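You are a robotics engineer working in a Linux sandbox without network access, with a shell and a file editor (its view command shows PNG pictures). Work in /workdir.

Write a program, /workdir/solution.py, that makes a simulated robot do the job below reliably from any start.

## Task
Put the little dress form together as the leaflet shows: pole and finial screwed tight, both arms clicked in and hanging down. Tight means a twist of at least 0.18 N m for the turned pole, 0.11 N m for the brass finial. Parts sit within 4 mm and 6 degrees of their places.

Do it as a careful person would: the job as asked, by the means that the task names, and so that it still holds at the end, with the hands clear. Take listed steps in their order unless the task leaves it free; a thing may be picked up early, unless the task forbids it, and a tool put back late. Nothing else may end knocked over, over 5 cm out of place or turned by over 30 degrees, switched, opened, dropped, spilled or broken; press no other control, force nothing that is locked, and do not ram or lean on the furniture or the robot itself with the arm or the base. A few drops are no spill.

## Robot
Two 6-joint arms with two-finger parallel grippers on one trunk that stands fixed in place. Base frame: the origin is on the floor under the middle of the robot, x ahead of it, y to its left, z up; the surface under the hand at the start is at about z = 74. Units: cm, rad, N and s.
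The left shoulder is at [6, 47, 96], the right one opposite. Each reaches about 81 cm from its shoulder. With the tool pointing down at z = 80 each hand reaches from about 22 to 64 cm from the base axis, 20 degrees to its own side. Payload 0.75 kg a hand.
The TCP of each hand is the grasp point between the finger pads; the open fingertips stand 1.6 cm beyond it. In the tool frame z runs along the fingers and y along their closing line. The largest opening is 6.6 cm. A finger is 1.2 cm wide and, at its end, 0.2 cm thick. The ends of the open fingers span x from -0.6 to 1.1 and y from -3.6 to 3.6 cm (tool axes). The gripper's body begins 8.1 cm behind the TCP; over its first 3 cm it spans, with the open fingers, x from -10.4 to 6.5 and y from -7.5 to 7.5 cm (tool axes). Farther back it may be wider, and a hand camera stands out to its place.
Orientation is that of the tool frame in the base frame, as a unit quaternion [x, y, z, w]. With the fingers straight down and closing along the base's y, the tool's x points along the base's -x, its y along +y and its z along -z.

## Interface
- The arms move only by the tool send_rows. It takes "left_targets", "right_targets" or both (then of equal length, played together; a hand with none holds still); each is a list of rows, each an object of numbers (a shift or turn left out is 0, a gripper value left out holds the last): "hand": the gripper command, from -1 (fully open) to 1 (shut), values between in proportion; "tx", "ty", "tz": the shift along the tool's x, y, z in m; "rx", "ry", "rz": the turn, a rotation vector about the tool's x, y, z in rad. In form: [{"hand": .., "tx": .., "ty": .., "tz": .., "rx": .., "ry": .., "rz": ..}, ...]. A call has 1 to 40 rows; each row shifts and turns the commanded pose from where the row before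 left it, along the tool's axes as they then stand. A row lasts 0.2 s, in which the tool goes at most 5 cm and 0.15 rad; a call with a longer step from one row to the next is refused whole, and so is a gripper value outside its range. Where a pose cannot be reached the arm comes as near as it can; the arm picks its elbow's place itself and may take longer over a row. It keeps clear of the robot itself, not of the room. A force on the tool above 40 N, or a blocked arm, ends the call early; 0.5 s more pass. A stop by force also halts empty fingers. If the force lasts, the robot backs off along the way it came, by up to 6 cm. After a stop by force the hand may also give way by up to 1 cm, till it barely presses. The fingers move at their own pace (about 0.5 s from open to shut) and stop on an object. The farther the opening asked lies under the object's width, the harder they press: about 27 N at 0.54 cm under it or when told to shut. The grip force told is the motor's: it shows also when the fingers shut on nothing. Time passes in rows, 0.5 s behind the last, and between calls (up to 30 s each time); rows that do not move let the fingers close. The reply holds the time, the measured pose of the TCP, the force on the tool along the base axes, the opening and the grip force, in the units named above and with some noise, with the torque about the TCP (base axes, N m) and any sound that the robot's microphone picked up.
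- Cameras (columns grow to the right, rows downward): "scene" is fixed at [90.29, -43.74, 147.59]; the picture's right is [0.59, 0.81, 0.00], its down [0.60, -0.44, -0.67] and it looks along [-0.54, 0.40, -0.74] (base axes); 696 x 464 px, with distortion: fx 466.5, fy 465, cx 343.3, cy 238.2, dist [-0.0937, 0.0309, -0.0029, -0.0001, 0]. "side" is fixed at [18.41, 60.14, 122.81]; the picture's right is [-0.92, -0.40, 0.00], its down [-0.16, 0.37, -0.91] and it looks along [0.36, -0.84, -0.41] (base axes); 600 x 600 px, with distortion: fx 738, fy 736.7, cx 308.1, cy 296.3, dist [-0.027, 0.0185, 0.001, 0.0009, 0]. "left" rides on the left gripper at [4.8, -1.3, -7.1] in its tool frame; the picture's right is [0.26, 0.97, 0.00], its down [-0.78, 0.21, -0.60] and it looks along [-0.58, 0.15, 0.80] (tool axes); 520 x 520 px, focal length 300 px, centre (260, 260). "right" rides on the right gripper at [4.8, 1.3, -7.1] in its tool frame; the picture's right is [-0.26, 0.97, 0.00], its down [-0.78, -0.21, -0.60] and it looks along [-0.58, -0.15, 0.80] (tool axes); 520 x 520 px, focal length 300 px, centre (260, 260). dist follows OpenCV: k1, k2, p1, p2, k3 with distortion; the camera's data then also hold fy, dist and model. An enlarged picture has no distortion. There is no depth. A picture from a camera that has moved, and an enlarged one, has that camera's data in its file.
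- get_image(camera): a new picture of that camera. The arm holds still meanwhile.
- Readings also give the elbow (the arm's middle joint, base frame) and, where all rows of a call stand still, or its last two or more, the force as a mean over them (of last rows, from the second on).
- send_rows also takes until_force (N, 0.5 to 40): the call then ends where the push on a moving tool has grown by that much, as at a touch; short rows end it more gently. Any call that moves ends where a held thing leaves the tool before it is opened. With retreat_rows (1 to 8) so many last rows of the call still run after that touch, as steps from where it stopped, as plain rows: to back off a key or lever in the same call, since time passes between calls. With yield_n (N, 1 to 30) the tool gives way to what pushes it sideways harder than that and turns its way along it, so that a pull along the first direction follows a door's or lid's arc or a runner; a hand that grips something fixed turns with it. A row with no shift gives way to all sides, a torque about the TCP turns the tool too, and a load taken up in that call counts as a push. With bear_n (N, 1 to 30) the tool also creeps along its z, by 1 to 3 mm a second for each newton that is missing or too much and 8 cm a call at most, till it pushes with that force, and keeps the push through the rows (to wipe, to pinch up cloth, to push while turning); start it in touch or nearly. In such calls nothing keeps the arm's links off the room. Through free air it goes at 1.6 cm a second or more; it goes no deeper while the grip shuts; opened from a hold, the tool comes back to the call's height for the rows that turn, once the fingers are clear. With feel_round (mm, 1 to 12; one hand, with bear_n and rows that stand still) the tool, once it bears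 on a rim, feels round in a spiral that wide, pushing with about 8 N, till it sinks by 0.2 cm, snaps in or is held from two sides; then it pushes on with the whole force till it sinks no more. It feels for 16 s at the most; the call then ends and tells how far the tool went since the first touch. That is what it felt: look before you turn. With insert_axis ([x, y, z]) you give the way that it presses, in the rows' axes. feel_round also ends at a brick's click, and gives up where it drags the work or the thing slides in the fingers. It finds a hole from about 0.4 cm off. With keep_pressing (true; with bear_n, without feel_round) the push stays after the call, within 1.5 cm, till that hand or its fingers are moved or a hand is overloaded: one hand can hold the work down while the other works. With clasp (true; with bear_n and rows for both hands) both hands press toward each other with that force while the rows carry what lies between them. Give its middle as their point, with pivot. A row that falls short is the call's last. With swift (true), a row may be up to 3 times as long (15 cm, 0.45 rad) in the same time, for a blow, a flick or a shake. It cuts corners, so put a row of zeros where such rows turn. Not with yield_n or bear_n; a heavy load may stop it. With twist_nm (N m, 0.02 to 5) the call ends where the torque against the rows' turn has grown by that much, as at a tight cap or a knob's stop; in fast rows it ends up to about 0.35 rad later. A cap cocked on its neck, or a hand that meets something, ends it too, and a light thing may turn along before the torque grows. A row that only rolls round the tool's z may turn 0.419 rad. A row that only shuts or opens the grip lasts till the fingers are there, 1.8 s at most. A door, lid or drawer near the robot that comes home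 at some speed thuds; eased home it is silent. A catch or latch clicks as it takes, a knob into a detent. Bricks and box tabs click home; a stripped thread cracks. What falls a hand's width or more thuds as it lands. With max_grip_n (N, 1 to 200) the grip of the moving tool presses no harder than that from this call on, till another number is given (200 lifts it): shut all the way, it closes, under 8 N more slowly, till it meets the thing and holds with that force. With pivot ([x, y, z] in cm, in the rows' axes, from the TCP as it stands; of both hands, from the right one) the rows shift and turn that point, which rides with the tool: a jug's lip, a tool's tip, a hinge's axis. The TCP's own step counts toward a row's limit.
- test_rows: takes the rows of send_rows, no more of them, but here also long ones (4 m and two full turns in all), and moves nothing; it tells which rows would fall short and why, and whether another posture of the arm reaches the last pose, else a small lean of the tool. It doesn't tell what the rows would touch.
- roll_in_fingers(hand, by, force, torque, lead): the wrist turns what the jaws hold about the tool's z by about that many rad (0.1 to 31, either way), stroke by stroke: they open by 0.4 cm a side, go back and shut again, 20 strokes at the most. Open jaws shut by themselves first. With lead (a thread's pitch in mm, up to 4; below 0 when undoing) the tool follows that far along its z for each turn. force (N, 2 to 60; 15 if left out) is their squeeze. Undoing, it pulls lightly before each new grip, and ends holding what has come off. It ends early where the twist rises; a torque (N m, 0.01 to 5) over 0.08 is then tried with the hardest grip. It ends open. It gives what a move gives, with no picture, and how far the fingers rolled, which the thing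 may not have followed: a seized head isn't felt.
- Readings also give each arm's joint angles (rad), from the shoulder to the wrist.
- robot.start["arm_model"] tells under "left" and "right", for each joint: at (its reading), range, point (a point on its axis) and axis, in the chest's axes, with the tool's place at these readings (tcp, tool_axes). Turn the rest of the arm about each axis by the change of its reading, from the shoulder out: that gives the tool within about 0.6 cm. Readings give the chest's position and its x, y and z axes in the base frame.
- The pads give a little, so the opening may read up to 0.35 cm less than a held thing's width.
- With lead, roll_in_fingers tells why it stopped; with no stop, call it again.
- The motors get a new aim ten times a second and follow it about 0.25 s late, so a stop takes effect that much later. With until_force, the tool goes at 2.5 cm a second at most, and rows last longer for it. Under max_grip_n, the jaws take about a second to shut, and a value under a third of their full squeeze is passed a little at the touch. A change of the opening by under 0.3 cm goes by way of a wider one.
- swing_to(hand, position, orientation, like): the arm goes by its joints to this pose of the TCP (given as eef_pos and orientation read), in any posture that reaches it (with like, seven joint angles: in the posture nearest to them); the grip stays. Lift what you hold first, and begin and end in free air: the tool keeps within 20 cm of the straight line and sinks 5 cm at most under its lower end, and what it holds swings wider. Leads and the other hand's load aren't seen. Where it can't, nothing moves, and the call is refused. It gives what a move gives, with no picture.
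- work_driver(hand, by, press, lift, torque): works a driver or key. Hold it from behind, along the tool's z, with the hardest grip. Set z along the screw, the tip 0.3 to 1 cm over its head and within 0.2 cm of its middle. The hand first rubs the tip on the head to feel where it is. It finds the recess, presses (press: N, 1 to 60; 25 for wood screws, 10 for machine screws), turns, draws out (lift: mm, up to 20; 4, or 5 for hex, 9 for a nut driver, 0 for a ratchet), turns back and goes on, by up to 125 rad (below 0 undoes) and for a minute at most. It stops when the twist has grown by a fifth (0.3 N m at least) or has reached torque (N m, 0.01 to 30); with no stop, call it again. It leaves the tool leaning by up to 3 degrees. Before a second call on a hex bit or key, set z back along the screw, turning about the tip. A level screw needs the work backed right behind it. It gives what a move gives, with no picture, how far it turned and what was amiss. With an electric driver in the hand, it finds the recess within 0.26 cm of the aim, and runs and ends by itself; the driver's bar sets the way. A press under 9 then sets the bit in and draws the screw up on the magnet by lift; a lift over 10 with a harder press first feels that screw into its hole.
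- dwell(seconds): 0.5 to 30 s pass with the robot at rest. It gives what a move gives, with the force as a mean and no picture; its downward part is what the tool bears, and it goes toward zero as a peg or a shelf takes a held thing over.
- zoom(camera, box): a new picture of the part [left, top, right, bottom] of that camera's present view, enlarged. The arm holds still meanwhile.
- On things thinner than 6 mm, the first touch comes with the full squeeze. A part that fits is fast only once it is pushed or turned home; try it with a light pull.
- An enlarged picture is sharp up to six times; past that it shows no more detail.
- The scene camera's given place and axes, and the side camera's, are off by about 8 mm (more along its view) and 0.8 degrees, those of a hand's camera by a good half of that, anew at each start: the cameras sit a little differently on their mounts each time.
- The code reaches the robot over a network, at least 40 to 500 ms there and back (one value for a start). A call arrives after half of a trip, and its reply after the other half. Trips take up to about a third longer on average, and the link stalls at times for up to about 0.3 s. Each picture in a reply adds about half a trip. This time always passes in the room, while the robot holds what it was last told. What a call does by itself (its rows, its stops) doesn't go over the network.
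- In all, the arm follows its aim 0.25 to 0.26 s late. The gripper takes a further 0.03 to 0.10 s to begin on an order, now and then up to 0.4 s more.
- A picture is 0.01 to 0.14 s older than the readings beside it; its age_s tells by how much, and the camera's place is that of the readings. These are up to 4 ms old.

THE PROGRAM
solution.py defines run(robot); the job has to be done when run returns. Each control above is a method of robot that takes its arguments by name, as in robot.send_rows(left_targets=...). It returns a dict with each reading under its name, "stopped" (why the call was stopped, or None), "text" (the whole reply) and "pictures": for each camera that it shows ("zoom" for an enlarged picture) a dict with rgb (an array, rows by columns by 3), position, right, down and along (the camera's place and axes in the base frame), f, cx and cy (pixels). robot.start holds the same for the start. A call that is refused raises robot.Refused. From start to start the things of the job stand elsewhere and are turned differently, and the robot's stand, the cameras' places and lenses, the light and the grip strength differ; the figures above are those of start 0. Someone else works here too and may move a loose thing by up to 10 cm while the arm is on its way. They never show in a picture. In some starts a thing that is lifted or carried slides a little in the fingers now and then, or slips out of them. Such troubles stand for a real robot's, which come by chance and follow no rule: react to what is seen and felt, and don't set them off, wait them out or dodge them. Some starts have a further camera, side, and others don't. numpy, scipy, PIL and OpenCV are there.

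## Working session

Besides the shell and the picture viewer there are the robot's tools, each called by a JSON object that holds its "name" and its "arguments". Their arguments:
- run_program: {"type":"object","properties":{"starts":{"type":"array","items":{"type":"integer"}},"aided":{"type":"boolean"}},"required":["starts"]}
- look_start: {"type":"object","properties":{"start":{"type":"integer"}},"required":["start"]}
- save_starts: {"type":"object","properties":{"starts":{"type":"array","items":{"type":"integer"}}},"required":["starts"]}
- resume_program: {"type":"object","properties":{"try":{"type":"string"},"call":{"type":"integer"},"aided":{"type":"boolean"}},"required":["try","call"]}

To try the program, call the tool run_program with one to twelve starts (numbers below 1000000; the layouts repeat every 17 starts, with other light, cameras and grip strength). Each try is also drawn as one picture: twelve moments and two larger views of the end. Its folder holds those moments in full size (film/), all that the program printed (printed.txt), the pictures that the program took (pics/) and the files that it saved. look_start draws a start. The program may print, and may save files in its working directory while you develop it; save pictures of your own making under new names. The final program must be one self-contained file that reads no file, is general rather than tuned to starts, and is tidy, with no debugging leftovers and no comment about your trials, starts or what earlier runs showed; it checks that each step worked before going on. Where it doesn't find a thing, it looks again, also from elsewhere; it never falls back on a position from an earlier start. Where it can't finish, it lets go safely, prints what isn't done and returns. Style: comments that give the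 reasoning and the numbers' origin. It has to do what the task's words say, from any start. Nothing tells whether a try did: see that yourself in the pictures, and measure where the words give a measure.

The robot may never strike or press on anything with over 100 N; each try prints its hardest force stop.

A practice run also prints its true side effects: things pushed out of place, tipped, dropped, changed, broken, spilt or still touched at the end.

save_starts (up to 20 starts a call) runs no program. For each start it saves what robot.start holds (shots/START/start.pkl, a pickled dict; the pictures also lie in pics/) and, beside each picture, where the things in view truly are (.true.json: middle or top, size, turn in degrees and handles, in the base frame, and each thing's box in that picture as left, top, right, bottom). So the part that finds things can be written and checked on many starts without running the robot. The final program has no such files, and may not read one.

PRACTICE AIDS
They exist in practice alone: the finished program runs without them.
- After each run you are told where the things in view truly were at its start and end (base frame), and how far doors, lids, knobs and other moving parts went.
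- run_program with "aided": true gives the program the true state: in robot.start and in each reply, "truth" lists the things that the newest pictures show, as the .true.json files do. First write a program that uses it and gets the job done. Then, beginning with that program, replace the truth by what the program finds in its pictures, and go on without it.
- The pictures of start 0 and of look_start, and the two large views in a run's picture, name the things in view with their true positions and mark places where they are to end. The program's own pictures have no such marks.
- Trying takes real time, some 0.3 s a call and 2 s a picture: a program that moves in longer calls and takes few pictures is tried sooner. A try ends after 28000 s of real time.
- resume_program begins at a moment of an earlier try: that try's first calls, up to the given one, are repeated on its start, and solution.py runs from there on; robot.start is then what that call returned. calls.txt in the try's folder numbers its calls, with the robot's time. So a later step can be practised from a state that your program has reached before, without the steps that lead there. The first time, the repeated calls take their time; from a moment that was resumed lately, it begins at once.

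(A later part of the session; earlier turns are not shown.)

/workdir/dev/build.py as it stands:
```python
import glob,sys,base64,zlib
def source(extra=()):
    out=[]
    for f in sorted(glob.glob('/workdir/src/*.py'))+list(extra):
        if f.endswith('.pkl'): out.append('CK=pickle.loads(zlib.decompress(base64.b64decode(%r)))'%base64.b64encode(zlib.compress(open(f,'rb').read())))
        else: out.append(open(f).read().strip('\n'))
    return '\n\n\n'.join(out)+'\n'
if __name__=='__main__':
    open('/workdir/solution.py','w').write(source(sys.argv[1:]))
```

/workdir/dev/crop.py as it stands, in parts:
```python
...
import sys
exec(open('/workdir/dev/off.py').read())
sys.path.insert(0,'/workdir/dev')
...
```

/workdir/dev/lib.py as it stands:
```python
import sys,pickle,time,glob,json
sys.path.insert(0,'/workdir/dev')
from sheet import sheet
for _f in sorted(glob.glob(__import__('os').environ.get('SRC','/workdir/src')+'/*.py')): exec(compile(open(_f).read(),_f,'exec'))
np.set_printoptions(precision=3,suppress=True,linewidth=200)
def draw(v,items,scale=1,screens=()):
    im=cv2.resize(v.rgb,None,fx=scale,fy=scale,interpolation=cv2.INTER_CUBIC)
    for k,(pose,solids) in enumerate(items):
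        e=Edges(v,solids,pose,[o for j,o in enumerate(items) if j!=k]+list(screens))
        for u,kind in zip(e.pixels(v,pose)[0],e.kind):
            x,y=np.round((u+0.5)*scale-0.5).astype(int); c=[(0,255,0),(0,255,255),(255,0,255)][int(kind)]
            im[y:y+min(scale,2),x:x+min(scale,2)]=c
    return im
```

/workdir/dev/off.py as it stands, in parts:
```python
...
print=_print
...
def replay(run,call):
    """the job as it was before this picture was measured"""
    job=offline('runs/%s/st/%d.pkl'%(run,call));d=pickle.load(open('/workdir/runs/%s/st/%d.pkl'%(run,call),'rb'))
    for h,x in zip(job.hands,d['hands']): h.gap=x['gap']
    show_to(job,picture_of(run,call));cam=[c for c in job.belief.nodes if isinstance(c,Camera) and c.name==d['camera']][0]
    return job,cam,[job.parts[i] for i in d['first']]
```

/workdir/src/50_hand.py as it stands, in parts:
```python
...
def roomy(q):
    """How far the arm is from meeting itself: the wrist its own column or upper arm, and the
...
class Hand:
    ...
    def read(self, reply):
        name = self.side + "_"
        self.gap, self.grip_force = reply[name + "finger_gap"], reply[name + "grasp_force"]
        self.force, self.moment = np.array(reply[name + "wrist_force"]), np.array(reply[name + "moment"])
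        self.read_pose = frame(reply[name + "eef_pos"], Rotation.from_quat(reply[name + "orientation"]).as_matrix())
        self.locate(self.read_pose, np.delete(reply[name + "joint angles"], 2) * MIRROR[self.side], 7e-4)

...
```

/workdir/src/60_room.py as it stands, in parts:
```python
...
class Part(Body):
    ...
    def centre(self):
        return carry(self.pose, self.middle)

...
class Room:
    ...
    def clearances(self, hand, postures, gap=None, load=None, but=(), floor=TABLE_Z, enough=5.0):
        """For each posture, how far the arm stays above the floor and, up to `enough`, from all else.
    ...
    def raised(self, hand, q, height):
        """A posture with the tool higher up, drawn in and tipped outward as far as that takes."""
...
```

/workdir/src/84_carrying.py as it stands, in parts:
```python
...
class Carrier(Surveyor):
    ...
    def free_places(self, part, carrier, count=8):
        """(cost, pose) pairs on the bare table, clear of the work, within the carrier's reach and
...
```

```bash
cd /workdir; cat src/87_screwing.py; cat dev/pics.py; python3 dev/pics.py 042_start71 230 252 274 296; sed -n 420,470p runs/042_start71/log.txt | cut -c1-200 | grep -v "   left \["
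```

```text
# ---------------------------------------------------------------------------------------------
# Screwing: long strokes of the last joint, with the fingers straight down the part's axis
# ---------------------------------------------------------------------------------------------
ROLLS = np.linspace(-2.9, 2.9, 30)


class Screwer(Fitter):
    def over(self, part, R):
        """The tool on the part's axis at its holding height, turned about like R."""
        height, _, beyond = HOLDS[part.name]
        return frame(carry(part.pose, UP * (height + beyond)), turn_between(R[:, 2], -UP) @ R)

    def straddle(self, hand, part):
        """Lower the open fingers round a part that stands on the stack."""
        tool = self.over(part, tool_axes(heading(part.centre - hand.shoulder)))
        rise = carry(part.pose, part.points)[:, 2].max() + TIP + 0.8 - tool[2, 3]
        postures = hand.postures(tool)[:1] + hand.postures(shifted(tool, UP * rise), 0.02)[:1]
        if len(postures) < 2:
            raise Trouble(f"the {hand.side} arm does not reach over the {part.name}")
        self.go(hand, [np.r_[postures[0][:5], roll] for roll in ROLLS[::3]] + postures, HOLDS[part.name][1] + 1.6)
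        if not self.sight.look(hand.camera, part, part.parent)[0]:
            raise Trouble(f"the {part.name} is not seen on its stud")
        hand.settle(shifted(self.over(part, hand.pose[:3, :3]), UP * rise), 0.3, 1)
        hand.glide(self.over(part, hand.pose[:3, :3]))

    def sweep(self, hand):
        """The widest range through which the last joint can turn in this posture."""
        postures = np.c_[np.tile(hand.joints[:5], (len(ROLLS), 1)), ROLLS]
        free = (self.room.clearance(hand, postures, None, [], self.stack()) > 0.7) & (roomy(postures) > 0.3)
        runs = [ROLLS[list(run)] for ok, run in itertools.groupby(range(len(ROLLS)), free.__getitem__) if ok]
        run = max(runs, key=len, default=[])
        if len(run) < 6:
            raise Trouble(f"the {hand.side} hand has no room to turn")
        return run[0], run[-1]

    def regrip(self, hand, part, roll, squeeze):
        """Open a little, turn the empty fingers to `roll`, centre them and grip again.
        Returns the twist that the empty turn took."""
        hand.grip(HOLDS[part.name][1] + 1.0)
        way = np.sign(roll - hand.joints[5])
        hand.roll(roll - hand.joints[5])
        friction = way * hand.moment[2]
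        self.belief.loosen(self.foot.slot, [0.15, 0.15, 0, 0, 0, 0])
        self.belief.loosen(part.slot, [0, 0, 0.08, 0, 0, 0])
        self.sight.look(hand.camera, part, part.parent)
        hand.settle(self.over(part, hand.pose[:3, :3]), 0.12, 2)
        hand.grip(0, squeeze)
        return friction

    def wrench(self, hand, twist):
        """Turn on in small steps, since a stop lets the joint spring back; True once the twist
        reads so high three times over. Pressing down keeps the foot from turning on the table."""
        hand.feed(shifted(hand.pose, -UP * 0.25), UP, 0)
        twists = [0, 0]
        while len(twists) < 14 and np.mean(twists[-3:]) < twist:
            hand.roll(0.025)
            twists.append(hand.moment[2])
        hand.relax()
        return np.mean(twists[-3:]) >= twist

    def screw(self, hand, part, tight, squeeze):
        """Turn the part in till the twist is well over `tight`. The reading includes the last
        joint's friction, which shows when the empty fingers turn back."""
        self.straddle(hand, part)
        low, high = self.sweep(hand)
        turned, frictions, margin = 0.0, [], 1.6
        while turned < 70:  # the threads take up to 6 turns, and the fingers slip a little
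            frictions.append(self.regrip(hand, part, low, squeeze))
            hand.feed(shifted(hand.pose, -UP * 0.15), UP, 0)
            stopped = hand.roll(high - 0.25 - hand.joints[5], twist_nm=0.6 * tight)
            turned += max(hand.joints[5] - low, 1)
            if stopped:
                if self.wrench(hand, margin * tight + max(np.median(frictions), 0.03)):
                    return self.release(hand, part)
                # Something slipped: squeeze harder next time, and settle for a little less.
                squeeze, margin = squeeze + 2, max(margin - 0.1, 1.3)
        raise Trouble(f"the {part.name} does not get tight")

    def steady(self, hand):
        """Hold the torso's neck from the side, under the cap, so that it cannot turn on its rod."""
        neck, options = carry(self.torso.pose, UP * 18.95), []
        for pitch, swing in itertools.product((90, 100), range(-45, 46, 15)):
            R = tool_axes(heading(neck - hand.shoulder) + swing * DEG, pitch * DEG)
            tool = frame(neck - R[:, 2] * 1.1, R)
            rated = self.rate(hand, [tool @ frame((0, 0, -back)) for back in (0, 3, 7)], 4.8, [], self.stack())
            if rated:
                options.append((rated[0], Grasp(inverse(self.torso.pose) @ tool, 2.95, 0), rated[1]))
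        if not options:
            raise Trouble(f"the {hand.side} arm does not reach the torso's neck")
        self.close_on(hand, self.torso, *min(options, key=lambda option: option[0])[1:])
        self.belief.loosen(self.torso.slot, [0.1, 0.1, 0.03, 0.007, 0.007, 0.02])
"""python3 dev/pics.py RUN_DIR call call ... -> /tmp/s.png (overlays)"""
import sys,glob
sys.path.insert(0,'/workdir/dev')
from sheet import *
d=glob.glob('/workdir/runs/'+sys.argv[1]+'*')[0]
fs=[glob.glob('%s/v%03d_*.jpg'%(d,int(c)))[0] for c in sys.argv[2:]]
sheet([Image.open(f).convert('RGB') for f in fs],'/tmp/s.png',cols=min(3,len(fs)) if len(fs)!=4 else 2,size=440 if len(fs)>4 or len(fs)==3 else 520)
314  l relax1 35.15 13.90 81.66 F -0 0 -0.4
314 >> regrip left turned pole  
315  l grip1 35.07 13.97 81.66 F -2 3 0.7 gap 3.6 0.1
316  l roll6 35.55 13.80 82.27 F 0 -0 1.7 Mz -0.01
317 v317_left f300 foot 0.04/1/0.4 d[-0.17  0.16  0.  ], dish 0.12/3/0.6 d[-0.36  0.31  0.03], pole 0.28/7/0.8 d[ 0.74 -0.06 -0.02]
317 v317_left f300 foot 0.13/10/0.5 d[0.76 1.76 0.05], dish 0.28/12/0.5 d[1.45 1.64 0.05], pole 0.28/5/0.8 d[ 0.82  0.08 -0.28]
318  l follow5 35.44 13.91 81.95 F -0 -0 0.4
319  l follow5 35.25 13.94 81.77 F -0 0 -0.1
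320  l grip1 35.28 13.99 81.78 F -1 0 -0.3 gap 0.0 18.4
321  l feed 35.23 13.96 81.65 F 1 -0 1.9
322 TEXT send_rows stopped in row 7 (left hand): the torque grew by the amount asked; the commanded pose is now the measured one [('stopped in row 7 (left hand)', 'the torque grew by the amount asked;
322  l roll14 34.90 13.88 81.75 F -2 0 -0.5 Mz 0.16 q [-0.84  0.5   1.7  -0.06  0.89 -0.84]
323  l feed 34.81 13.66 81.72 F -4 0 6.4
324  l roll1 34.73 13.72 81.70 F -6 3 6.4 Mz 0.37
325  l roll1 34.68 13.73 81.70 F -8 4 12.2 Mz 0.54
326  l relax1 34.62 13.76 81.72 F -4 2 0.9
327  l grip1 34.57 13.78 81.72 F -3 1 -0.4 gap 1.6 0.1
328  l follow12 34.86 13.89 92.81 F -0 1 -1.1 q [-0.84  0.34  1.55 -0.06  1.22 -0.87]
329  r follow28 27.03 -4.39 93.52 F 0 1 -1.1 q [ 1.07  0.19  1.86  0.17  0.6  -0.35]
329 >> aim right    True cpu 0.2
329 >> confirm right turned pole  
330 v330_right f1013 foot 0.12/2/0.3 d[-0.22  0.4   0.06], dish 0.27/11/0.8 d[ 0.44 -0.89 -0.09], pole 0.18/4/0.9 d[-0.55 -0.21 -0.15]
330 v330_right f1013 foot 0.71/75/0.7 d[1.39 5.01 0.29], dish 0.30/7/0.8 d[1.54 0.27 0.15], pole 0.39/14/0.8 d[-0.24  1.35 -0.78]
331 v331_right f1013 foot 0.12/2/0.3 d[-0.2   0.41  0.07], dish 0.27/11/0.8 d[ 0.49 -0.87 -0.09], pole 0.30/7/0.8 d[-0.61  0.3  -0.43]
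331 v331_right f1013 foot 0.83/78/0.7 d[1.59 5.41 0.11], dish 0.28/10/0.8 d[1.49 0.21 0.21], pole 0.38/15/0.8 d[-0.26  1.26 -0.85]
332  r follow27 38.45 3.19 81.70 F 0 1 0.2 q [ 0.76  0.91  1.26  1.12  0.97 -1.95]
332 >> aim right    True cpu 0.3
333 v333_right f559 foot 0.16/1/0.4 d[ 0.24 -0.02 -0.04], dish 0.20/9/0.9 d[-0.18 -0.5   0.19], pole 0.09/3/0.8 d[ 0.25 -0.34 -0.3 ]
333 v333_right f559 foot 0.64/69/0.7 d[1.79 4.96 0.12], dish 0.42/39/0.7 d[0.39 2.34 0.48], pole 0.64/29/0.9 d[ 2.    2.65 -0.13]
334 v334_right f559 foot 0.15/0/0.4, dish 0.21/15/0.9 d[-0.21 -0.68  0.24], pole 0.08/7/0.9 d[0.65 0.33 0.4 ]
334 v334_right f559 foot 0.51/66/0.7 d[1.77 4.8  0.18], dish 0.50/16/0.6 d[ 1.85  1.44 -0.16], pole 0.63/28/0.9 d[ 2.01  2.59 -0.13]
337  r follow100 14.96 4.21 89.45 F 0 -2 -0.3 q [ 1.65  0.47  1.68 -1.    0.82  1.67]
337 >> aim right    True cpu 1.1
338 v338_right f946 foot 0.05/0/0.4 d[0.1  0.02 0.03], dish 0.11/5/0.8 d[ 0.5  -0.14  0.19], pole 0.37/6/0.8 d[-0.02  0.44 -0.69]
338 v338_right f946 foot 0.06/3/0.4 d[0.99 0.2  0.09], dish 0.28/31/0.9 d[-2.65  0.67 -0.56], pole 0.38/11/1.0 d[0.02 1.64 0.68]
339 v339_right f952 foot 0.08/1/0.4 d[0.19 0.02 0.06], dish 0.11/5/0.8 d[ 0.54 -0.13  0.17], pole 0.35/7/0.8 d[ 0.05  0.49 -0.72]
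339 v339_right f952 foot 0.07/8/0.5 d[ 1.77 -0.07  0.14], dish 0.28/29/0.9 d[-2.65  0.67 -0.54], pole 0.40/17/1.0 d[0.87 2.14 0.48]
339 PRINT Step 3, the pole, screwed tight: the turned pole is not seen on the iron foot. ['main', 'finish', 'work', 'f', 'screw_pole', 'check_screwed', 'confirm']
339 >> recover
339 >> free_hand left
341  l relax1 34.92 13.79 93.16 F 0 -0 -1.0
342  l grip1 34.90 13.81 93.19 F -2 2 -1.6 gap 3.2 0.0
342 >> free_hand right
344  r relax1 14.95 4.25 89.49 F -1 -2 -0.4
345  r grip1 14.95 4.26 89.50 F 0 -2 0.6 gap 6.57 0.1
345 >> look_round
346  l follow22 32.67 39.73 110.22 F -1 1 -1.0 q [-0.28 -0.47  1.91 -0.02  1.35  0.02]
348  r follow41 33.03 -37.98 110.14 F 1 1 0.7 q [ 0.27 -0.44  1.91  0.04  1.34 -0.03]
349 v349_scene f841 foot 0.13/1/0.7 d[-0.14 -0.29 -0.  ], torso 0.91/1/0.8, collar 0.92/0/1.0, cap 1.00/0/1.0, dish 0.40/1/0.9 d[ 0.07  0.27 -0.  ], arm 0.71/0/1.0, arm 0.81/0/1.0
350 v350_side f740 torso 0.92/2/1.0, collar 0.81/0/1.0, cap 0.95/0/1.0, foot 0.17/6/0.6 d[ 0.72 -0.08  0.  ], finial 0.97/0/1.0, arm 0.95/0/1.0, dish 0.15/2/1.0 d[ 0.15  0.37 -0.  ], arm 0.96/0/1.0
351  l follow13 30.55 26.48 102.80 F -0 1 -1.5 q [-0.63 -0.2   1.91 -0.16  1.27  0.08]
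```

View /tmp/s.png

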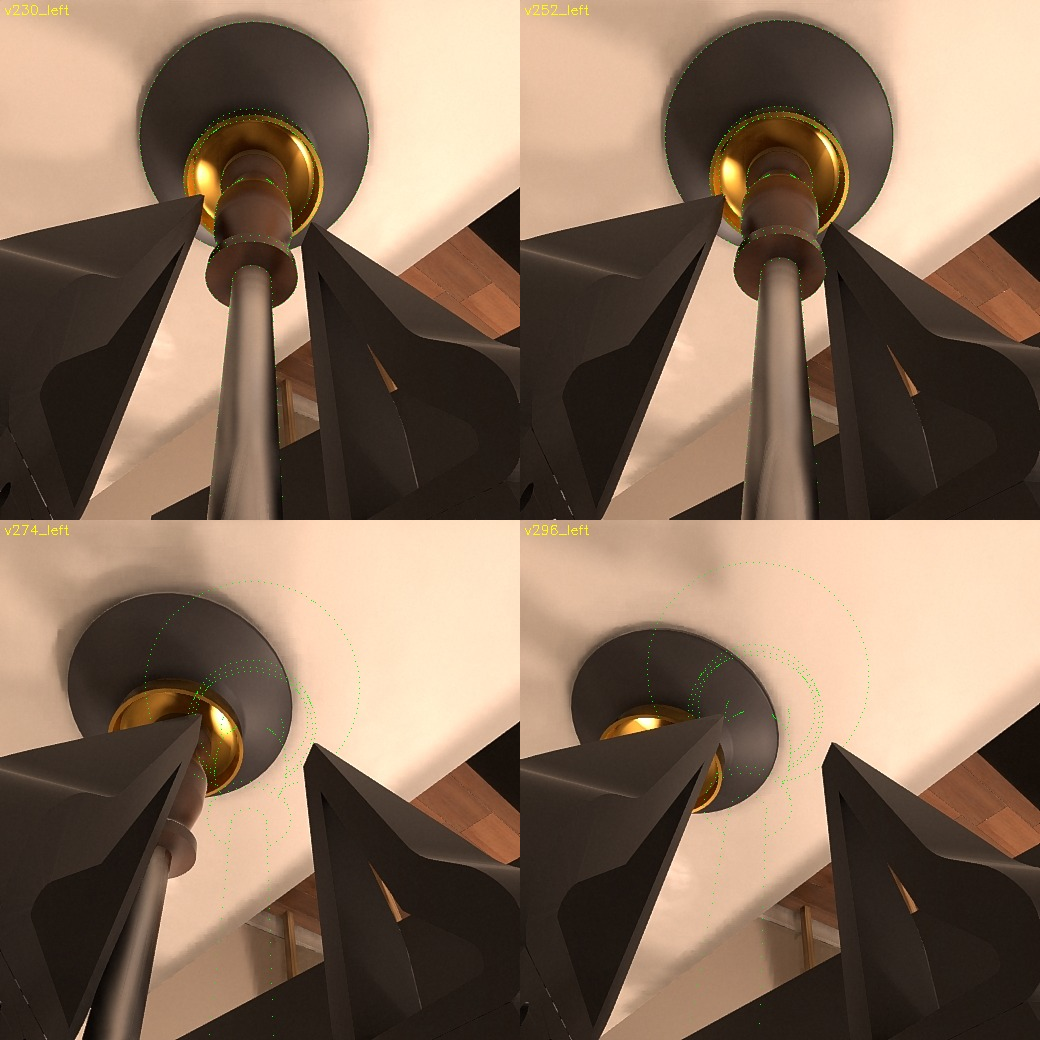

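```bash
cd /workdir; sed -n 130,338p src/60_room.py
```

```text
    """Knows where things are, and plans the arms' ways between them."""
    LINK = 3.8  # radius of the arms' links
    CELL = 0.5  # of the table's map

    def __init__(self, hands, parts):
        self.hands, self.parts = hands, parts
        self.cells = grid(*BENCH, self.CELL)
        self.bare, self.clutter = np.zeros(len(self.cells), bool), np.zeros((0, 3))
        self.reaches = np.array([[52.0, 0]])  # (x, y) as far out as the table is known to be open

    @property
    def floor(self):
        """Travel stays above the cotton reels, and above the torso's height while that is not found."""
        return TABLE_Z + (3 if all(p.known for p in self.parts if p.solids is TORSO) else 22)

    def leaflet_x(self, y):
        """The leaflet stands behind all parts, askew by a few degrees at the most."""
        return (self.reaches[:, 0] - 0.15 * np.abs(np.asarray(y)[..., None] - self.reaches[:, 1])).max(-1)

    def as_image(self, cells):
        return cells.reshape(-1, int(np.ptp(BENCH[:, 1]) / self.CELL)).astype(np.uint8)

    def pixels(self, points):
        return (points[..., 1::-1] - BENCH[0, ::-1]) / self.CELL

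    def covered(self, parts, margin=0.0):
        """The table's map, marked where these parts stand."""
        image = self.as_image(np.zeros(len(self.cells)))
        for part in parts:
            cv2.fillConvexPoly(image, cv2.convexHull(np.rint(self.pixels(part.corners)).astype(np.int32)), 1)
        return cv2.distanceTransform(1 - image, cv2.DIST_L2, 5) * self.CELL <= margin

    def map_table(self, searches):
        """Find the bare table, what stands on it besides the parts, and the leaflet's foot line."""
        shown, plain = np.zeros((2, len(self.cells)))
        for search in searches:
            search.refresh()
            seen = search.view.shows(self.cells, search.robot_screens() + self.part_screens([]))
            shown += seen
            plain += seen & pick(search.plain, search.view.project(self.cells))
        # Tall things hide what lies behind them, so a third of the views is enough.
        under_parts = self.covered(self.parts, 1.6)
        bare = cv2.morphologyEx(self.as_image(plain > shown / 3) | under_parts, cv2.MORPH_OPEN, np.ones((5, 5)))
        bare = cv2.morphologyEx(bare, cv2.MORPH_CLOSE, np.ones((3, 3)))
        islands = cv2.connectedComponents(bare, connectivity=4)[1]
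        self.bare = np.isin(islands, islands[under_parts & (bare > 0)])
        outline = cv2.fillConvexPoly(0 * bare, cv2.convexHull(cv2.findNonZero(self.bare.astype(np.uint8))), 1)
        things = (cv2.erode(outline, np.ones((7, 7))) > 0) & ~self.bare & (self.as_image(shown > 0) > 0)
        things[1::2] = things[:, 1::2] = False
        # Bobbins and reels are all taken to be as high as the reels, 4.4 cm.
        self.clutter = np.vstack([self.cells[things.ravel()] + UP * z for z in (1.5, 4.4)])
        centres = np.array([p.centre for p in self.parts])
        column, row = np.rint(self.pixels(centres)).astype(int).T
        beyond = np.pad(self.bare[row.max():, column.min():column.max()], ((0, 1), (0, 0)))
        foot_line = centres[:, 0].max() + np.median(beyond.argmin(0)) * self.CELL
        self.reaches = np.array([(max(p.corners[:, 0].max() + 1, foot_line), p.centre[1]) for p in self.parts])

    def space(self, points, but):
        """How far points over the table are from its rim and from all that stands on it."""
        free = self.bare & ~self.covered([p for p in self.parts if p.known and p not in but])
        distance = cv2.distanceTransform(np.pad(free, 1).astype(np.uint8), cv2.DIST_L2, 5) * self.CELL
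        return pick(distance, self.pixels(points) + 1)

    def other(self, hand):
        return next(h for h in self.hands if h is not hand)

    def part_screens(self, but):
        return [(p.pose, p.solids) for p in self.parts if p.known and p not in but]

    def screens(self, camera, but=()):
        """All that can hide something from the camera, as (pose, solids) pairs."""
        screens = self.part_screens(but)
        for hand in self.hands:
            if hand in but:
                continue
            palm, *fingers = hand.solids()
            screens += fingers
            if hand.camera is not camera:
                _, elbow, wrist, _ = chain(hand.shoulder, hand.joints + hand.linkage.errors[:6])
                screens += [palm] + [(frame(a, turn_between(UP, unit(b - a))), [LINK_BLOCK])
                                     for a, b in ((wrist, elbow), (elbow, hand.shoulder))]
        return screens

    def furniture(self, points):
        """Distance from the robot's own plate and from the leaflet, which leans back."""
        x, y, z = np.moveaxis(points, -1, 0)
        plate = np.maximum(x - 19, z - 83.5)
        leaflet = np.maximum(0.9 * (self.leaflet_x(y) + 0.45 * (z - TABLE_Z) - x), z - TABLE_Z - 27)
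        return np.minimum(plate, leaflet)

    def obstacles(self, hand, but):
        """Points with radii: the parts, the clutter and the other arm."""
        points = [self.clutter] + [carry(p.pose, p.points) for p in self.parts
                                   if p.known and p not in but and not p.rides_on(hand.linkage)]
        radii = [np.zeros(sum(map(len, points)))]
        other = self.other(hand)
        if other not in but:
            _, elbow, wrist, _ = chain(other.shoulder, other.joints + other.linkage.errors[:6])
            links = np.vstack([np.linspace(other.shoulder, elbow, 12), np.linspace(elbow, wrist, 12)])
            shell = np.vstack([carry(pose, s.shell) for pose, solids in other.solids() for s in solids])
            points += [links, shell]
            radii += [np.full(len(links), self.LINK + 1), np.full(len(shell), 0.5)]
        return np.vstack(points), np.concatenate(radii)

    def clearance(self, *arguments, **options):
        return self.clearances(*arguments, **options).min(0)

    def clearances(self, hand, postures, gap=None, load=None, but=(), floor=TABLE_Z, enough=5.0):
        """For each posture, how far the arm stays above the floor and, up to `enough`, from all else.
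        `load` is a list of (part, its pose in the tool); what the hand holds now, if left out."""
        postures = np.atleast_2d(postures)
        tools = hand.linkage.tool(postures)
        _, elbows, wrists, _ = chain(hand.shoulder, postures + hand.linkage.errors[:6])
        if load is None:
            load = [(p, inverse(hand.pose) @ p.pose) for p in self.parts if p.rides_on(hand.linkage)]
        pieces = [(pose, s) for pose, solids in hand.solids(np.eye(4), gap) for s in solids]
        pieces += [(pose, part.hull) for part, pose in load]
        corners = np.vstack([carry(pose, s.corners) for pose, s in pieces])
        corners = np.einsum("nij,kj->nki", tools[:, :3, :3], corners) + tools[:, None, :3, 3]
        links = np.linspace(elbows, wrists, 4).swapaxes(0, 1)
        height = np.minimum(corners[..., 2].min(1), links[..., 2].min(1) - self.LINK) - floor
        clear = np.minimum(self.furniture(corners).min(1), self.furniture(links).min(1) - self.LINK).clip(max=enough)
        points, radii = self.obstacles(hand, [*but, *(part for part, _ in load)])
        if len(points):
            clear = np.minimum(clear, (to_segments(points, elbows, wrists) - radii).min(1) - self.LINK)
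            local = np.einsum("nki,nij->nkj", points - tools[:, None, :3, 3], tools[:, :3, :3])
            for pose, solid in pieces:
                box_of = carry(pose, solid.corners)
                pad = enough + radii[:, None]
                i, k = np.nonzero(((local > box_of.min(0) - pad) & (local < box_of.max(0) + pad)).all(2))
                np.minimum.at(clear, i, solid.distance(carry(inverse(pose), local[i, k])) - radii[k])
        return np.array([height, clear])

    def raised(self, hand, q, height):
        """A posture with the tool higher up, drawn in and tipped outward as far as that takes."""
        pose = hand.linkage.tool(q)
        outward = level(heading(pose[:3, 3] - hand.shoulder))
        for inward, tip in [(0, 0), (0.3, 0.015), (0.6, 0.03), (0.9, 0.045)]:
            twist = height * np.r_[UP - inward * outward, tip * np.cross(outward, UP)]
            for higher in hand.postures(nudged(pose, twist)):
                if np.abs(higher - q).max() < 0.6 + 0.04 * height:
                    return higher
        return None

    def plan(self, hand, goal, gap=None, margin=2.5):
        """Waypoints to goal. Near either end the way may be as tight as that end is."""
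        start, floor = hand.joints, self.floor
        gap = max(hand.gap, gap or 0)
        ends = hand.linkage.tool(np.array([start, goal]))
        at_ends = self.clearances(hand, [start, goal], gap, floor=floor)

        def free(a, b):
            line = np.linspace(a, b, int(np.abs((b - a) * [60, 60, 45, 20, 20, 12]).sum() / 2.5) + 2)
            tools = hand.linkage.tool(line)
            away = (np.linalg.norm(tools[:, None, :3, 3] - ends[:, :3, 3], axis=2)
                    + 3 * np.linalg.norm(tools[:, None, :3, :3] - ends[:, :3, :3], axis=(2, 3)))
            needed = np.minimum(margin, (at_ends[:, None] - 0.3 + 0.15 * away).min(2))
            if a[4] * b[4] < 0:  # the swing through the straight wrist wants more room
                needed[:, np.abs(line[:, 4]) < hand.STRAIGHT] *= 2
            if roomy(line[1:]).min() < min(roomy(start), 0):
                return False
            if hand.held is not None:
                stalls = hand.held.solids is FOOT and b[1] < a[1] - 0.01 and strain(line).max() > hand.strength + 0.3
                if stalls or hand.held.tipped(tools, ends):
                    return False
            return all((self.clearances(hand, line[i::4], gap, floor=floor, enough=needed.max()) >= needed[:, i::4]).all()
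                       for i in range(min(4, len(line))))

        def free_back(a, b):
            return free(b, a)

        if free(start, goal):
            return [goal]
        outs, ins = [start], [goal]
        for height in (4, 9, 15, 22, 30):
            for ladder, joins in ((outs, free), (ins, free_back)):
                higher = self.raised(hand, ladder[0], height)
                if higher is not None and joins(ladder[-1], higher):
                    ladder.append(higher)
                    for i, j in itertools.product(range(len(outs)), range(len(ins))):
                        if (outs[i] is higher or ins[j] is higher) and free(outs[i], ins[j]):
                            return self.shortened(outs[:i + 1] + ins[j::-1], free)
        # Two trees of random postures grow toward each other.
        random, trees = np.random.default_rng(0), [[outs[:i + 1] for i in range(len(outs))],
                                                   [ins[:i + 1] for i in range(len(ins))]]
        for attempt in range(150):
            q = np.clip((start + goal) / 2 + [0, -0.4, 0, 0, 0, 0] + random.normal(size=6) * 0.45,
                        JOINT_LOW + [0.1, 0.1, 0.5, 0.1, 0.1, 0.1], JOINT_HIGH - 0.1)
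            q[4] = np.copysign(max(abs(q[4]), hand.STRAIGHT), q[4])
            joined = []
            for tree, joins in zip(trees, (free, free_back)):
                branch = min(tree, key=lambda b: np.abs(b[-1] - q).sum())
                if joins(branch[-1], q):
                    tree.append(branch + [q])
                    joined.append(branch)
            if len(joined) == 2:
                return self.shortened(joined[0] + [q] + joined[1][::-1], free)
        raise Trouble(f"no free way for the {hand.side} arm")

    @staticmethod
    def shortened(way, free):
        short = [way[0]]
        for i in range(1, len(way) - 1):
            if not free(short[-1], way[i + 1]):
                short.append(way[i])
        return short[1:] + way[-1:]


LINK_BLOCK = box((-3, 3), (-3, 3), (-3, FOREARM + 3))
```

```bash
cd /workdir; grep -n "^9[0-9] \|^10[0-9] \|^11[0-9] " runs/042_start80/log.txt | cut -d: -f2- | cut -c1-180 | grep -v "   left \[" | tail -32
```

```text
97 >> let_go right    
98  r grip1 53.98 -9.25 76.18 F -0 -0 -0.2 gap 2.52 0.1
99  r follow8 52.10 -10.65 79.99 F 2 2 -0.7
100 v100_right f397 arm 0.85/0/0.5, arm 0.91/0/0.6 d[-0.14 -0.03 -0.02], arm 0.91/0/0.6 d[-0.14 -0.03 -0.02]
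100    padded arm est [54.18 -8.12 74.85] est-true [ 0.18 -0.52 -0.05] tilt est 88.7 true 90 yaw -31.0
100 >> arrange padded arm   right cost 0.8 pitch 89 -> [ 30.   6. 100.] cpu 3.6
101 v101_scene f824 foot 0.95/0/0.9, dish 0.91/0/1.0, torso 0.92/1/0.4 d[-0.03 -0.02  0.09], collar 0.82/0/0.7, pole 0.83/0/1.0, finial 0.96/0/1.0
102 v102_side f1294 foot 0.91/0/0.9, dish 0.94/1/1.0, torso 0.93/3/1.0 d[-0.03  0.21  0.12], collar 0.85/0/1.0, pole 0.89/0/0.8, SPIN 0.2
102 >> take padded arm left cost 3.4 pitch 118 -> [ 27. -12.  75.]
103  r follow29 32.92 -39.21 110.56 F -0 0 0.0 q [ 0.28 -0.48  1.92  0.02  1.34 -0.02]
105  l follow48 49.20 0.24 80.24 F -1 2 0.7 q [-0.87  0.85  1.25  0.41  0.51  1.81]
106 v106_left f470 cap 0.97/0/0.3, arm 0.93/2/0.8, SPIN 0.2, arm 0.83/0/0.9 d[-0.14  0.   -0.2 ]
107  l grip1 49.14 0.17 80.10 F -2 2 0.2 gap 2.47 0.1
108  l follow8 50.52 -0.92 77.41 F -1 3 1.0
109 v109_left f412 arm 0.93/1/0.7, arm 0.83/1/0.6
110  l feed 51.17 -0.94 77.11 F -2 2 1.9
111  l feed 51.17 -1.11 76.30 F -4 4 2.0
112  l feed 51.42 -1.34 76.16 F -5 5 0.8
113  l feed 51.50 -1.45 76.09 F -4 5 3.2
114  l grip1 51.55 -1.44 76.10 F -3 3 1.9 gap 1.3 30.6
115  l follow8 51.39 -1.27 77.88 F 3 -4 -1.1
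116  l follow6 51.63 -1.39 79.14 F 5 -4 -2.4
117 v117_left f300 cap 0.92/1/0.7, arm 0.86/0/0.7, arm 0.94/8/0.5 d[ 0.07 -0.17  0.32]
117 >> put_down left 
117 PRINT Step 1, the iron foot: no free way for the left arm. ['lay_arms_ready', 'arrange', 'shift', 'put_down', 'go', 'plan']
117 >> recover
117 >> free_hand left
119  l relax1 51.64 -1.45 79.33 F 3 -3 -2.3
119 >> put_down left 
119 PRINT Step 1, the iron foot: no free way for the left arm. ['recover', 'free_hand', 'put_back', 'put_down', 'go', 'plan']
119 >> recover
119 >> free_hand left
```

```bash
cd /workdir; cat src/50_hand.py | sed -n 1,300p
```

```text
# ---------------------------------------------------------------------------------------------
# One arm with its gripper: readings, rows, and moves that make up for the joints' friction
# ---------------------------------------------------------------------------------------------
OPEN = 6.6
TIP = 1.6  # the fingertips stand this far beyond the TCP


class Trouble(Exception):
    """A step did not work out as planned."""


class Link:
    """The robot's controls. Notes what the microphone picks up, and makes a refusal a Trouble."""

    def __init__(self, robot):
        self.robot, self.start, self.sounds = robot, robot.start, []

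    def __getattr__(self, control):
        def call(**arguments):
            try:
                reply = getattr(self.robot, control)(**arguments)
            except self.robot.Refused as refusal:
                raise Trouble(f"{control} was refused: {refusal}")
            self.sounds += re.findall("snap|click|pop|crack", str(reply.get("heard")))
            return reply
        return call


def finger(side):
    """A finger at no opening. Rows: z, half width, and the inner and outer face's y."""
    sections = [(TIP, 0.65, 0, 0.2), (-1, 1.5, 0.15, 1.25), (-4.5, 2.7, 0.45, 2.4), (-6, 3.3, 0.55, 2.7),
                (-8.7, 2.4, 0.65, 2.7)]
    return Block([(x, side * y, z) for z, half, *faces in sections for x in (-half, half) for y in faces])


FINGERS = {side: finger(side) for side in (1, -1)}
# The jaws' rail, the motor housing, the camera, and the bracket on the side opposite the camera.
PALM = [box((-3.4, 3.4), (-7.5, 7.5), (-12, -8.1)), box((-3.2, 3.2), (-3.2, 3.2), (-23, -12)),
        box((3, 6.9), (-3.2, 3.2), (-11.5, -7.1)), box((-12, -3), (-2.7, 2.7), (-16.5, -10.5))]


def roomy(q):
    """How far the arm is from meeting itself: the wrist its own column or upper arm, and the
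    bracket on the gripper the forearm."""
    tool, elbow, wrist, _ = chain(np.zeros(3), q)
    forearm = np.einsum("...i,...ij->...j", unit(elbow - wrist), tool[..., :3, :3])
    corners = np.array([[-12, y, HAND - 16.5] for y in (-2.7, 0, 2.7)])
    along = np.maximum(forearm @ corners.T, 0)
    bracket = np.sqrt((corners ** 2).sum(1) - along ** 2).min(-1) - 2.5
    column = np.maximum(np.linalg.norm(wrist[..., :2], axis=-1) - 12, wrist[..., 2] - 20)
    return np.minimum(bracket, np.minimum(column, np.linalg.norm(wrist, axis=-1) - 16))


def strain(q):
    """The shoulder's torque (N m) with the iron foot in the hand: weights times their levers."""
    tool, elbow, wrist, _ = chain(np.zeros(3), q)
    return sum(weight * np.linalg.norm(point[..., :2], axis=-1) / 100
               for weight, point in ((8.1, elbow), (7.7, wrist), (10.5, tool[..., :3, 3])))


class Camera(Body):
    def __init__(self, belief, parent, local, sd, name, robot):
        super().__init__(belief, parent, local, sd)
        self.name, self.lens = name, View(robot.start["pictures"][name])

    def preview(self, pose=None):
        """A view that serves to tell where things would show."""
        self.lens.pose = self.pose if pose is None else pose
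        return self.lens


class Hand:
    """Friction leaves each joint free play: it stands still while its command is within BAND
    (measured by reversing each joint) and trails by half of that while it moves. So commands lead
    by that half. A steady sag does not matter: `command` is reckoned anew from each joint that moved."""
    BAND = np.array([9, 17, 13, 3, 4, 8]) * 1e-3
    STIFFNESS = np.array([43, 265, 227, 78, 37, 10.4]) * 100  # N cm per rad, from force against lag
    GRAIN = 6e-4  # a change of a joint below this is not worth asking for
    REVERSAL = np.array([1.2, 2, 2, 4, 3, 4]) * 1e-3  # and below this not worth crossing the band for
    STRAIGHT = 0.22  # a wrist bent by less is too near its singular posture

    def __init__(self, robot, belief, side):
        self.robot, self.side, self.shoulder = robot, side, SHOULDER[side]
        self.linkage = Linkage(belief, side)
        self.read(robot.start)
        self.command, self.way = self.joints, np.zeros(6)
        self.shut, self.held, self.way_out = False, None, None
        self.taken_from, self.holding_gap = None, 0.0
        self.strength = 11.8  # N m; the shoulder stalls at about 12.5, though it holds and lowers more
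        self.mount = inverse(self.read_pose) @ camera_pose(robot.start["pictures"][side])
        self.camera = Camera(belief, self.linkage, self.mount, [0.35] * 3 + [0.007] * 3, side, robot)

    @property
    def joints(self):
        return self.linkage.joints

    @property
    def pose(self):
        return self.linkage.pose

    def read(self, reply):
        name = self.side + "_"
        self.gap, self.grip_force = reply[name + "finger_gap"], reply[name + "grasp_force"]
        self.force, self.moment = np.array(reply[name + "wrist_force"]), np.array(reply[name + "moment"])
        self.read_pose = frame(reply[name + "eef_pos"], Rotation.from_quat(reply[name + "orientation"]).as_matrix())
        self.locate(self.read_pose, np.delete(reply[name + "joint angles"], 2) * MIRROR[self.side], 7e-4)

    def locate(self, pose, q, q_sd):
        """Joint angles from the tool's pose, which is read more finely than they are."""
        sd = np.repeat([0.015, 7e-4], 3)
        J = jacobian(self.shoulder, q) / sd[:, None]
        error = twist_between(chain(self.shoulder, q)[0], pose) / sd
        self.linkage.moved_to(q + np.linalg.solve(J.T @ J + np.eye(6) / q_sd ** 2, J.T @ error))

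    def solids(self, pose=None, gap=None):
        """The gripper as (pose, solids) pairs."""
        pose, gap = self.pose if pose is None else pose, self.gap if gap is None else gap
        return [(pose, PALM)] + [(pose @ frame((0, side * gap / 2, 0)), [f]) for side, f in FINGERS.items()]

    def postures(self, pose, spare=0.06):
        """Joint readings that bring the tool to pose, clear of the limits, the nearest first."""
        fit = [q for q in self.linkage.postures(pose)
               if (q > JOINT_LOW + spare).all() and (q < JOINT_HIGH - spare).all()
               and q[2] > 0.3 + 2 * spare and abs(q[4]) > self.STRAIGHT / 2 + 2 * spare and roomy(q) > 15 * spare]
        return sorted(fit, key=lambda q: np.abs(q - self.joints).sum())

    def posture(self, pose, near=None, spare=0.01):
        """The posture for a pose that lies on the same branch as the present one."""
        near = self.joints if near is None else near
        for q in self.postures(pose, spare):
            if np.abs(q - near).max() < 1.2:
                return q
        raise Trouble(f"the {self.side} arm does not reach there")

    def rows(self, commands, gap=None):
        poses = chain(self.shoulder, np.array([self.command, *commands]))[0]
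        rows = []
        for before, after in zip(poses, poses[1:]):
            step = inverse(before) @ after
            rows.append(dict(zip(("tx", "ty", "tz", "rx", "ry", "rz"),
                                 map(float, np.r_[step[:3, 3] / 100, turn_of(step[:3, :3])]))))
        if gap is not None:
            rows[0]["hand"], self.shut = 1 - 2 * gap / OPEN, False
        return rows

    def send(self, rows, **options):
        for first in range(0, len(rows), 40):
            reply = self.robot.send_rows(**{self.side + "_targets": rows[first:first + 40]}, **options)
            self.read(reply)
            if reply["stopped"]:
                break
        return reply

    def follow(self, path, rest=2, gap=None):
        """Run through the postures of path, a row each, then put the commands back into the
        middle of the bands so that the joints stop creeping. Returns what is left to go."""
        start = q = self.joints
        commands, way = [], np.zeros(6)
        for goal in path:
            moving = np.abs(goal - q) > self.GRAIN
            way = np.where(moving, np.sign(goal - q), way)
            q = np.where(moving, goal, q)
            if not commands:
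                commands.append(start + way * self.BAND / 2)
            commands.append(q + way * self.BAND / 2)
        reply = self.send(self.rows(commands + commands[-1:] * rest + [q], gap))
        left = q - self.joints
        stuck = np.abs(self.joints - start) < self.GRAIN
        self.command, self.way = np.where(stuck, q, self.joints), np.zeros(6)
        if reply["stopped"]:
            self.command = self.joints
            raise Trouble(f"the {self.side} arm was stopped: {reply['stopped']}")
        return left

    def travel(self, waypoints, gap=None):
        """Go through postures on straight lines of the joints, easing off at each corner."""
        path, q, speed = [], self.joints, 3.5 if self.held is None else 2.5
        for goal in waypoints:
            if q[4] * goal[4] < 0:
                bends = np.sign(q[4]) * self.STRAIGHT * np.array([1, 0, -1])
                before, straight, after = q + np.outer(np.clip((q[4] - bends) / (q[4] - goal[4]), 0, 1), goal - q)
                self.follow(path + self.eased(q, before, speed), 1, gap)
                self.pass_straight(straight, after)
                path, q = [], self.joints
            path += self.eased(q, goal, speed)
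            q = goal
        self.follow(path, 3, gap)

    def eased(self, q, goal, speed):
        """Rows may be 5 cm and 0.15 rad long; the eased line is pi/2 faster in its middle."""
        poses = chain(self.shoulder, np.linspace(q, goal, 30))[0]
        length = max(np.linalg.norm(np.diff(poses[:, :3, 3], axis=0), axis=1).max() * 29 / speed,
                     np.linalg.norm(np.diff(poses[:, :3, :3], axis=0), axis=(1, 2)).max() * 29 / 0.18,
                     np.abs(goal - q).max() / 0.16)
        count = int(length * np.pi / 2) + 1
        return [q + (goal - q) * (1 - np.cos(np.pi * i / count)) / 2 for i in range(1, count + 1)]

    def pass_straight(self, straight, after):
        """Rows leave it open which way the arm passes a straight wrist; a swing does not. With a
        long load it may be refused. Rows then do if the wrist bends alone, and if none of the
        robot's aims, two to a row, falls on the straight posture itself."""
        pose, side = chain(self.shoulder, after)[0], np.sign(after[4])
        try:
            self.read(self.robot.swing_to(hand=self.side, position=pose[:3, 3].tolist(),
                                          orientation=Rotation.from_matrix(pose[:3, :3]).as_quat().tolist(),
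                                          like=np.insert(after * MIRROR[self.side], 2, 0).tolist()))
        except Trouble:
            self.follow(self.eased(self.joints, np.r_[straight[:4], -0.11 * side, straight[5]], 2.5))
            self.send(self.rows([np.r_[self.command[:4], bend * side, self.command[5]] for bend in (0.035, 0.15)]))
        self.command, self.way = self.joints, np.zeros(6)
        if self.joints[4] * side < 0:
            raise Trouble(f"the {self.side} wrist does not bend the other way")

    def line(self, goal, pace):
        """Postures along the straight line of the tool to goal, pace cm apart."""
        start, path = self.pose, [self.joints]
        twist = twist_between(start, goal)
        count = int(max(np.linalg.norm(twist[:3]) / pace, np.linalg.norm(twist[3:]) / 0.08)) + 1
        for i in range(1, count + 1):
            path.append(self.posture(nudged(start, twist * i / count), path[-1]))
        return path[1:]

    def glide(self, goal, pace=1.0):
        self.follow(self.line(goal, pace))
        return twist_between(self.pose, goal)

    def settle(self, goal, within=0.07, tries=4, lever=0.0):
        """Bring the tool to goal in free air, judged at `lever` cm beyond the TCP. The robot's
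        aims scatter by about 0.5 mm, so this is partly a matter of trying again."""
        point = np.array([0, 0, lever])
        for attempt in range(tries + 1):
            off = max(np.linalg.norm(carry(goal, point) - carry(self.pose, point)),
                      5 * np.linalg.norm(twist_between(self.pose, goal)[3:]))
            if off < within or attempt == tries:
                return off
            self.glide(goal)

    def feed(self, goal, axis=None, gain=0.5):
        """One row to goal, and the joints stay at the edges of their bands: the steadiest way to
        make a short move. Only a share of the last error is made up, since about half of it is
        scatter; none along `axis`, where it may come from a touch. Returns what is left to go."""
        expected = self.command - self.way * self.BAND / 2
        error = self.joints - expected
        if axis is not None:
            J = jacobian(self.shoulder, self.joints)
            error -= np.linalg.solve(J, np.r_[axis, 0, 0, 0]) * (axis @ J[:3] @ error)
        error *= np.where(self.way == 0, np.sign(gain), gain)
        step = self.posture(goal) - expected - error
        way = np.where(np.abs(step) > self.REVERSAL, np.sign(step), self.way)
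        moves = step * way > 0
        self.command = self.command + moves * error
        command = self.command + moves * step + (way - self.way) * self.BAND / 2
        if self.send(self.rows(self.eased(self.command, command, 4.5)) + [{}])["stopped"]:
            self.command, self.way = self.joints, np.zeros(6)
            raise Trouble(f"the {self.side} arm met something hard")
        self.command, self.way = command, way
        return twist_between(self.pose, goal)[:3]

    def push(self, goal, force, step=0.3, gain=0.0):
        """Go on to goal in steps; True if the push grows by `force` first. While all joints keep
        going one way their friction is steady, and the force reads to about 1 N."""
        axis = unit(goal[:3, 3] - self.pose[:3, 3])
        ahead = (goal[:3, 3] - self.linkage.tool(self.command - self.way * self.BAND / 2)[:3, 3]) @ axis
        left, free = (goal[:3, 3] - self.pose[:3, 3]) @ axis, self.force @ axis
        while left > step / 2:
            ahead -= step
            lag = self.feed(shifted(goal, -axis * ahead), axis, gain) @ axis
            before, left = left, ahead + lag
            if free - self.force @ axis > force or lag > 1 + force / 5:
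                return True
            if before - left > step / 2:
                free = (free + self.force @ axis) / 2
        return False

    def roll(self, angle, **options):
        """Turn the last joint alone; rows that do only that may be 0.419 rad long."""
        count = int(abs(angle) / 0.41) + 1
        stopped = self.send([{"rz": float(angle / count)}] * count, **options)["stopped"]
        self.command = self.command + [0, 0, 0, 0, 0, angle]
        if stopped:
            self.command, self.way = self.joints, np.zeros(6)
        return stopped

    def lean(self, force, point):
        """The change of the command that makes the arm press with this force at the point."""
        return jacobian(self.shoulder, self.joints, point)[:3].T @ force / self.STIFFNESS

    def relax(self):
        """Stop pushing."""
        q = self.joints
        self.send(self.rows([q]))
        self.command, self.way = q, np.zeros(6)

    def grip(self, gap, force=200):
        self.shut = gap == 0
        self.send([{"hand": float(1 - 2 * min(gap, OPEN) / OPEN)}], max_grip_n=force)
```

```bash
cd /workdir; python3 dev/build.py >/dev/null; cat > /tmp/t3.py <<'E'
exec(open('/workdir/dev/off.py').read())
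job,cam,first=replay('042_start80',117)
h=job.left
print(h.joints,h.held and h.held.name, h.gap, roomy(h.joints))
print(job.room.clearances(h,[h.joints],h.gap,floor=job.room.floor))
for p in job.parts: print(p.name,p.centre.round(1),p.parent)
pl=job.free_places(h.held,h)
for ht in (4,9,15,22,30):
    q=job.room.raised(h,h.joints,ht); print(ht,q)
    if q is not None:
        line=np.linspace(h.joints,q,8); print(job.room.clearances(h,line,h.gap,floor=job.room.floor).round(2),roomy(line).round(2))
E
python3 /tmp/t3.py
```

```text
[-0.856  0.976  1.02   0.338  0.609  1.903] padded arm 1.3 9.99302305288836
[[0.   ]
 [2.342]]
iron foot [40.7  7.3 76. ] None
pin dish [36.2 24.1 74.6] None
turned pole [42.2 16.6 80.3] None
brass collar [46.2 27.  74.7] None
linen torso [34.8 -9.6 85. ] None
neck cap [54.9  5.1 74.5] None
brass finial [51.8 11.9 75.8] None
padded arm [54.3 -2.5 77.8] <__main__.Linkage object at 0x7f7462dfee40>
padded arm [54.1 -8.  74.8] None
4 [-0.855  0.908  1.013  0.3    0.679  1.951]
[[0.   0.57 1.15 1.72 2.29 2.86 3.43 4.  ]
 [2.34 2.58 2.59 2.72 2.54 2.5  2.33 2.16]] [9.99 9.99 9.99 9.99 9.99 9.99 9.99 9.99]
9 [-0.855  0.84   0.97   0.257  0.783  2.008]
[[0.   1.3  2.59 3.88 5.17 6.45 7.73 9.  ]
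 [2.34 2.67 2.51 2.08 1.67 1.28 1.25 1.43]] [9.99 9.99 9.99 9.99 9.99 9.98 9.96 9.94]
15 [-0.854  0.792  0.858  0.215  0.936  2.071]
[[ 0.    2.17  4.33  6.48  8.63 10.76 12.89 15.  ]
 [ 2.34  2.54  1.77  1.03  0.98  2.46  3.57  3.95]] [9.99 9.99 9.99 9.98 9.94 9.82 9.66 9.47]
22 [-0.853  0.812  0.586  0.177  1.18   2.145]
[[ 0.    3.17  6.36  9.54 12.7  15.84 18.94 22.  ]
 [ 2.34  1.98  0.8   1.44  3.19  4.03  5.    5.  ]] [9.99 9.99 9.97 9.83 9.55 9.21 8.8  8.32]
30 [-0.875  0.17   1.591  0.605  0.438  1.627]
[[ 0.    4.89  9.45 13.85 18.05 22.02 25.22 27.95]
 [ 2.34  2.3   1.51  4.26  5.    5.    5.    5.  ]] [9.99 9.99 9.99 9.99 9.99 9.99 9.99 9.99]
```

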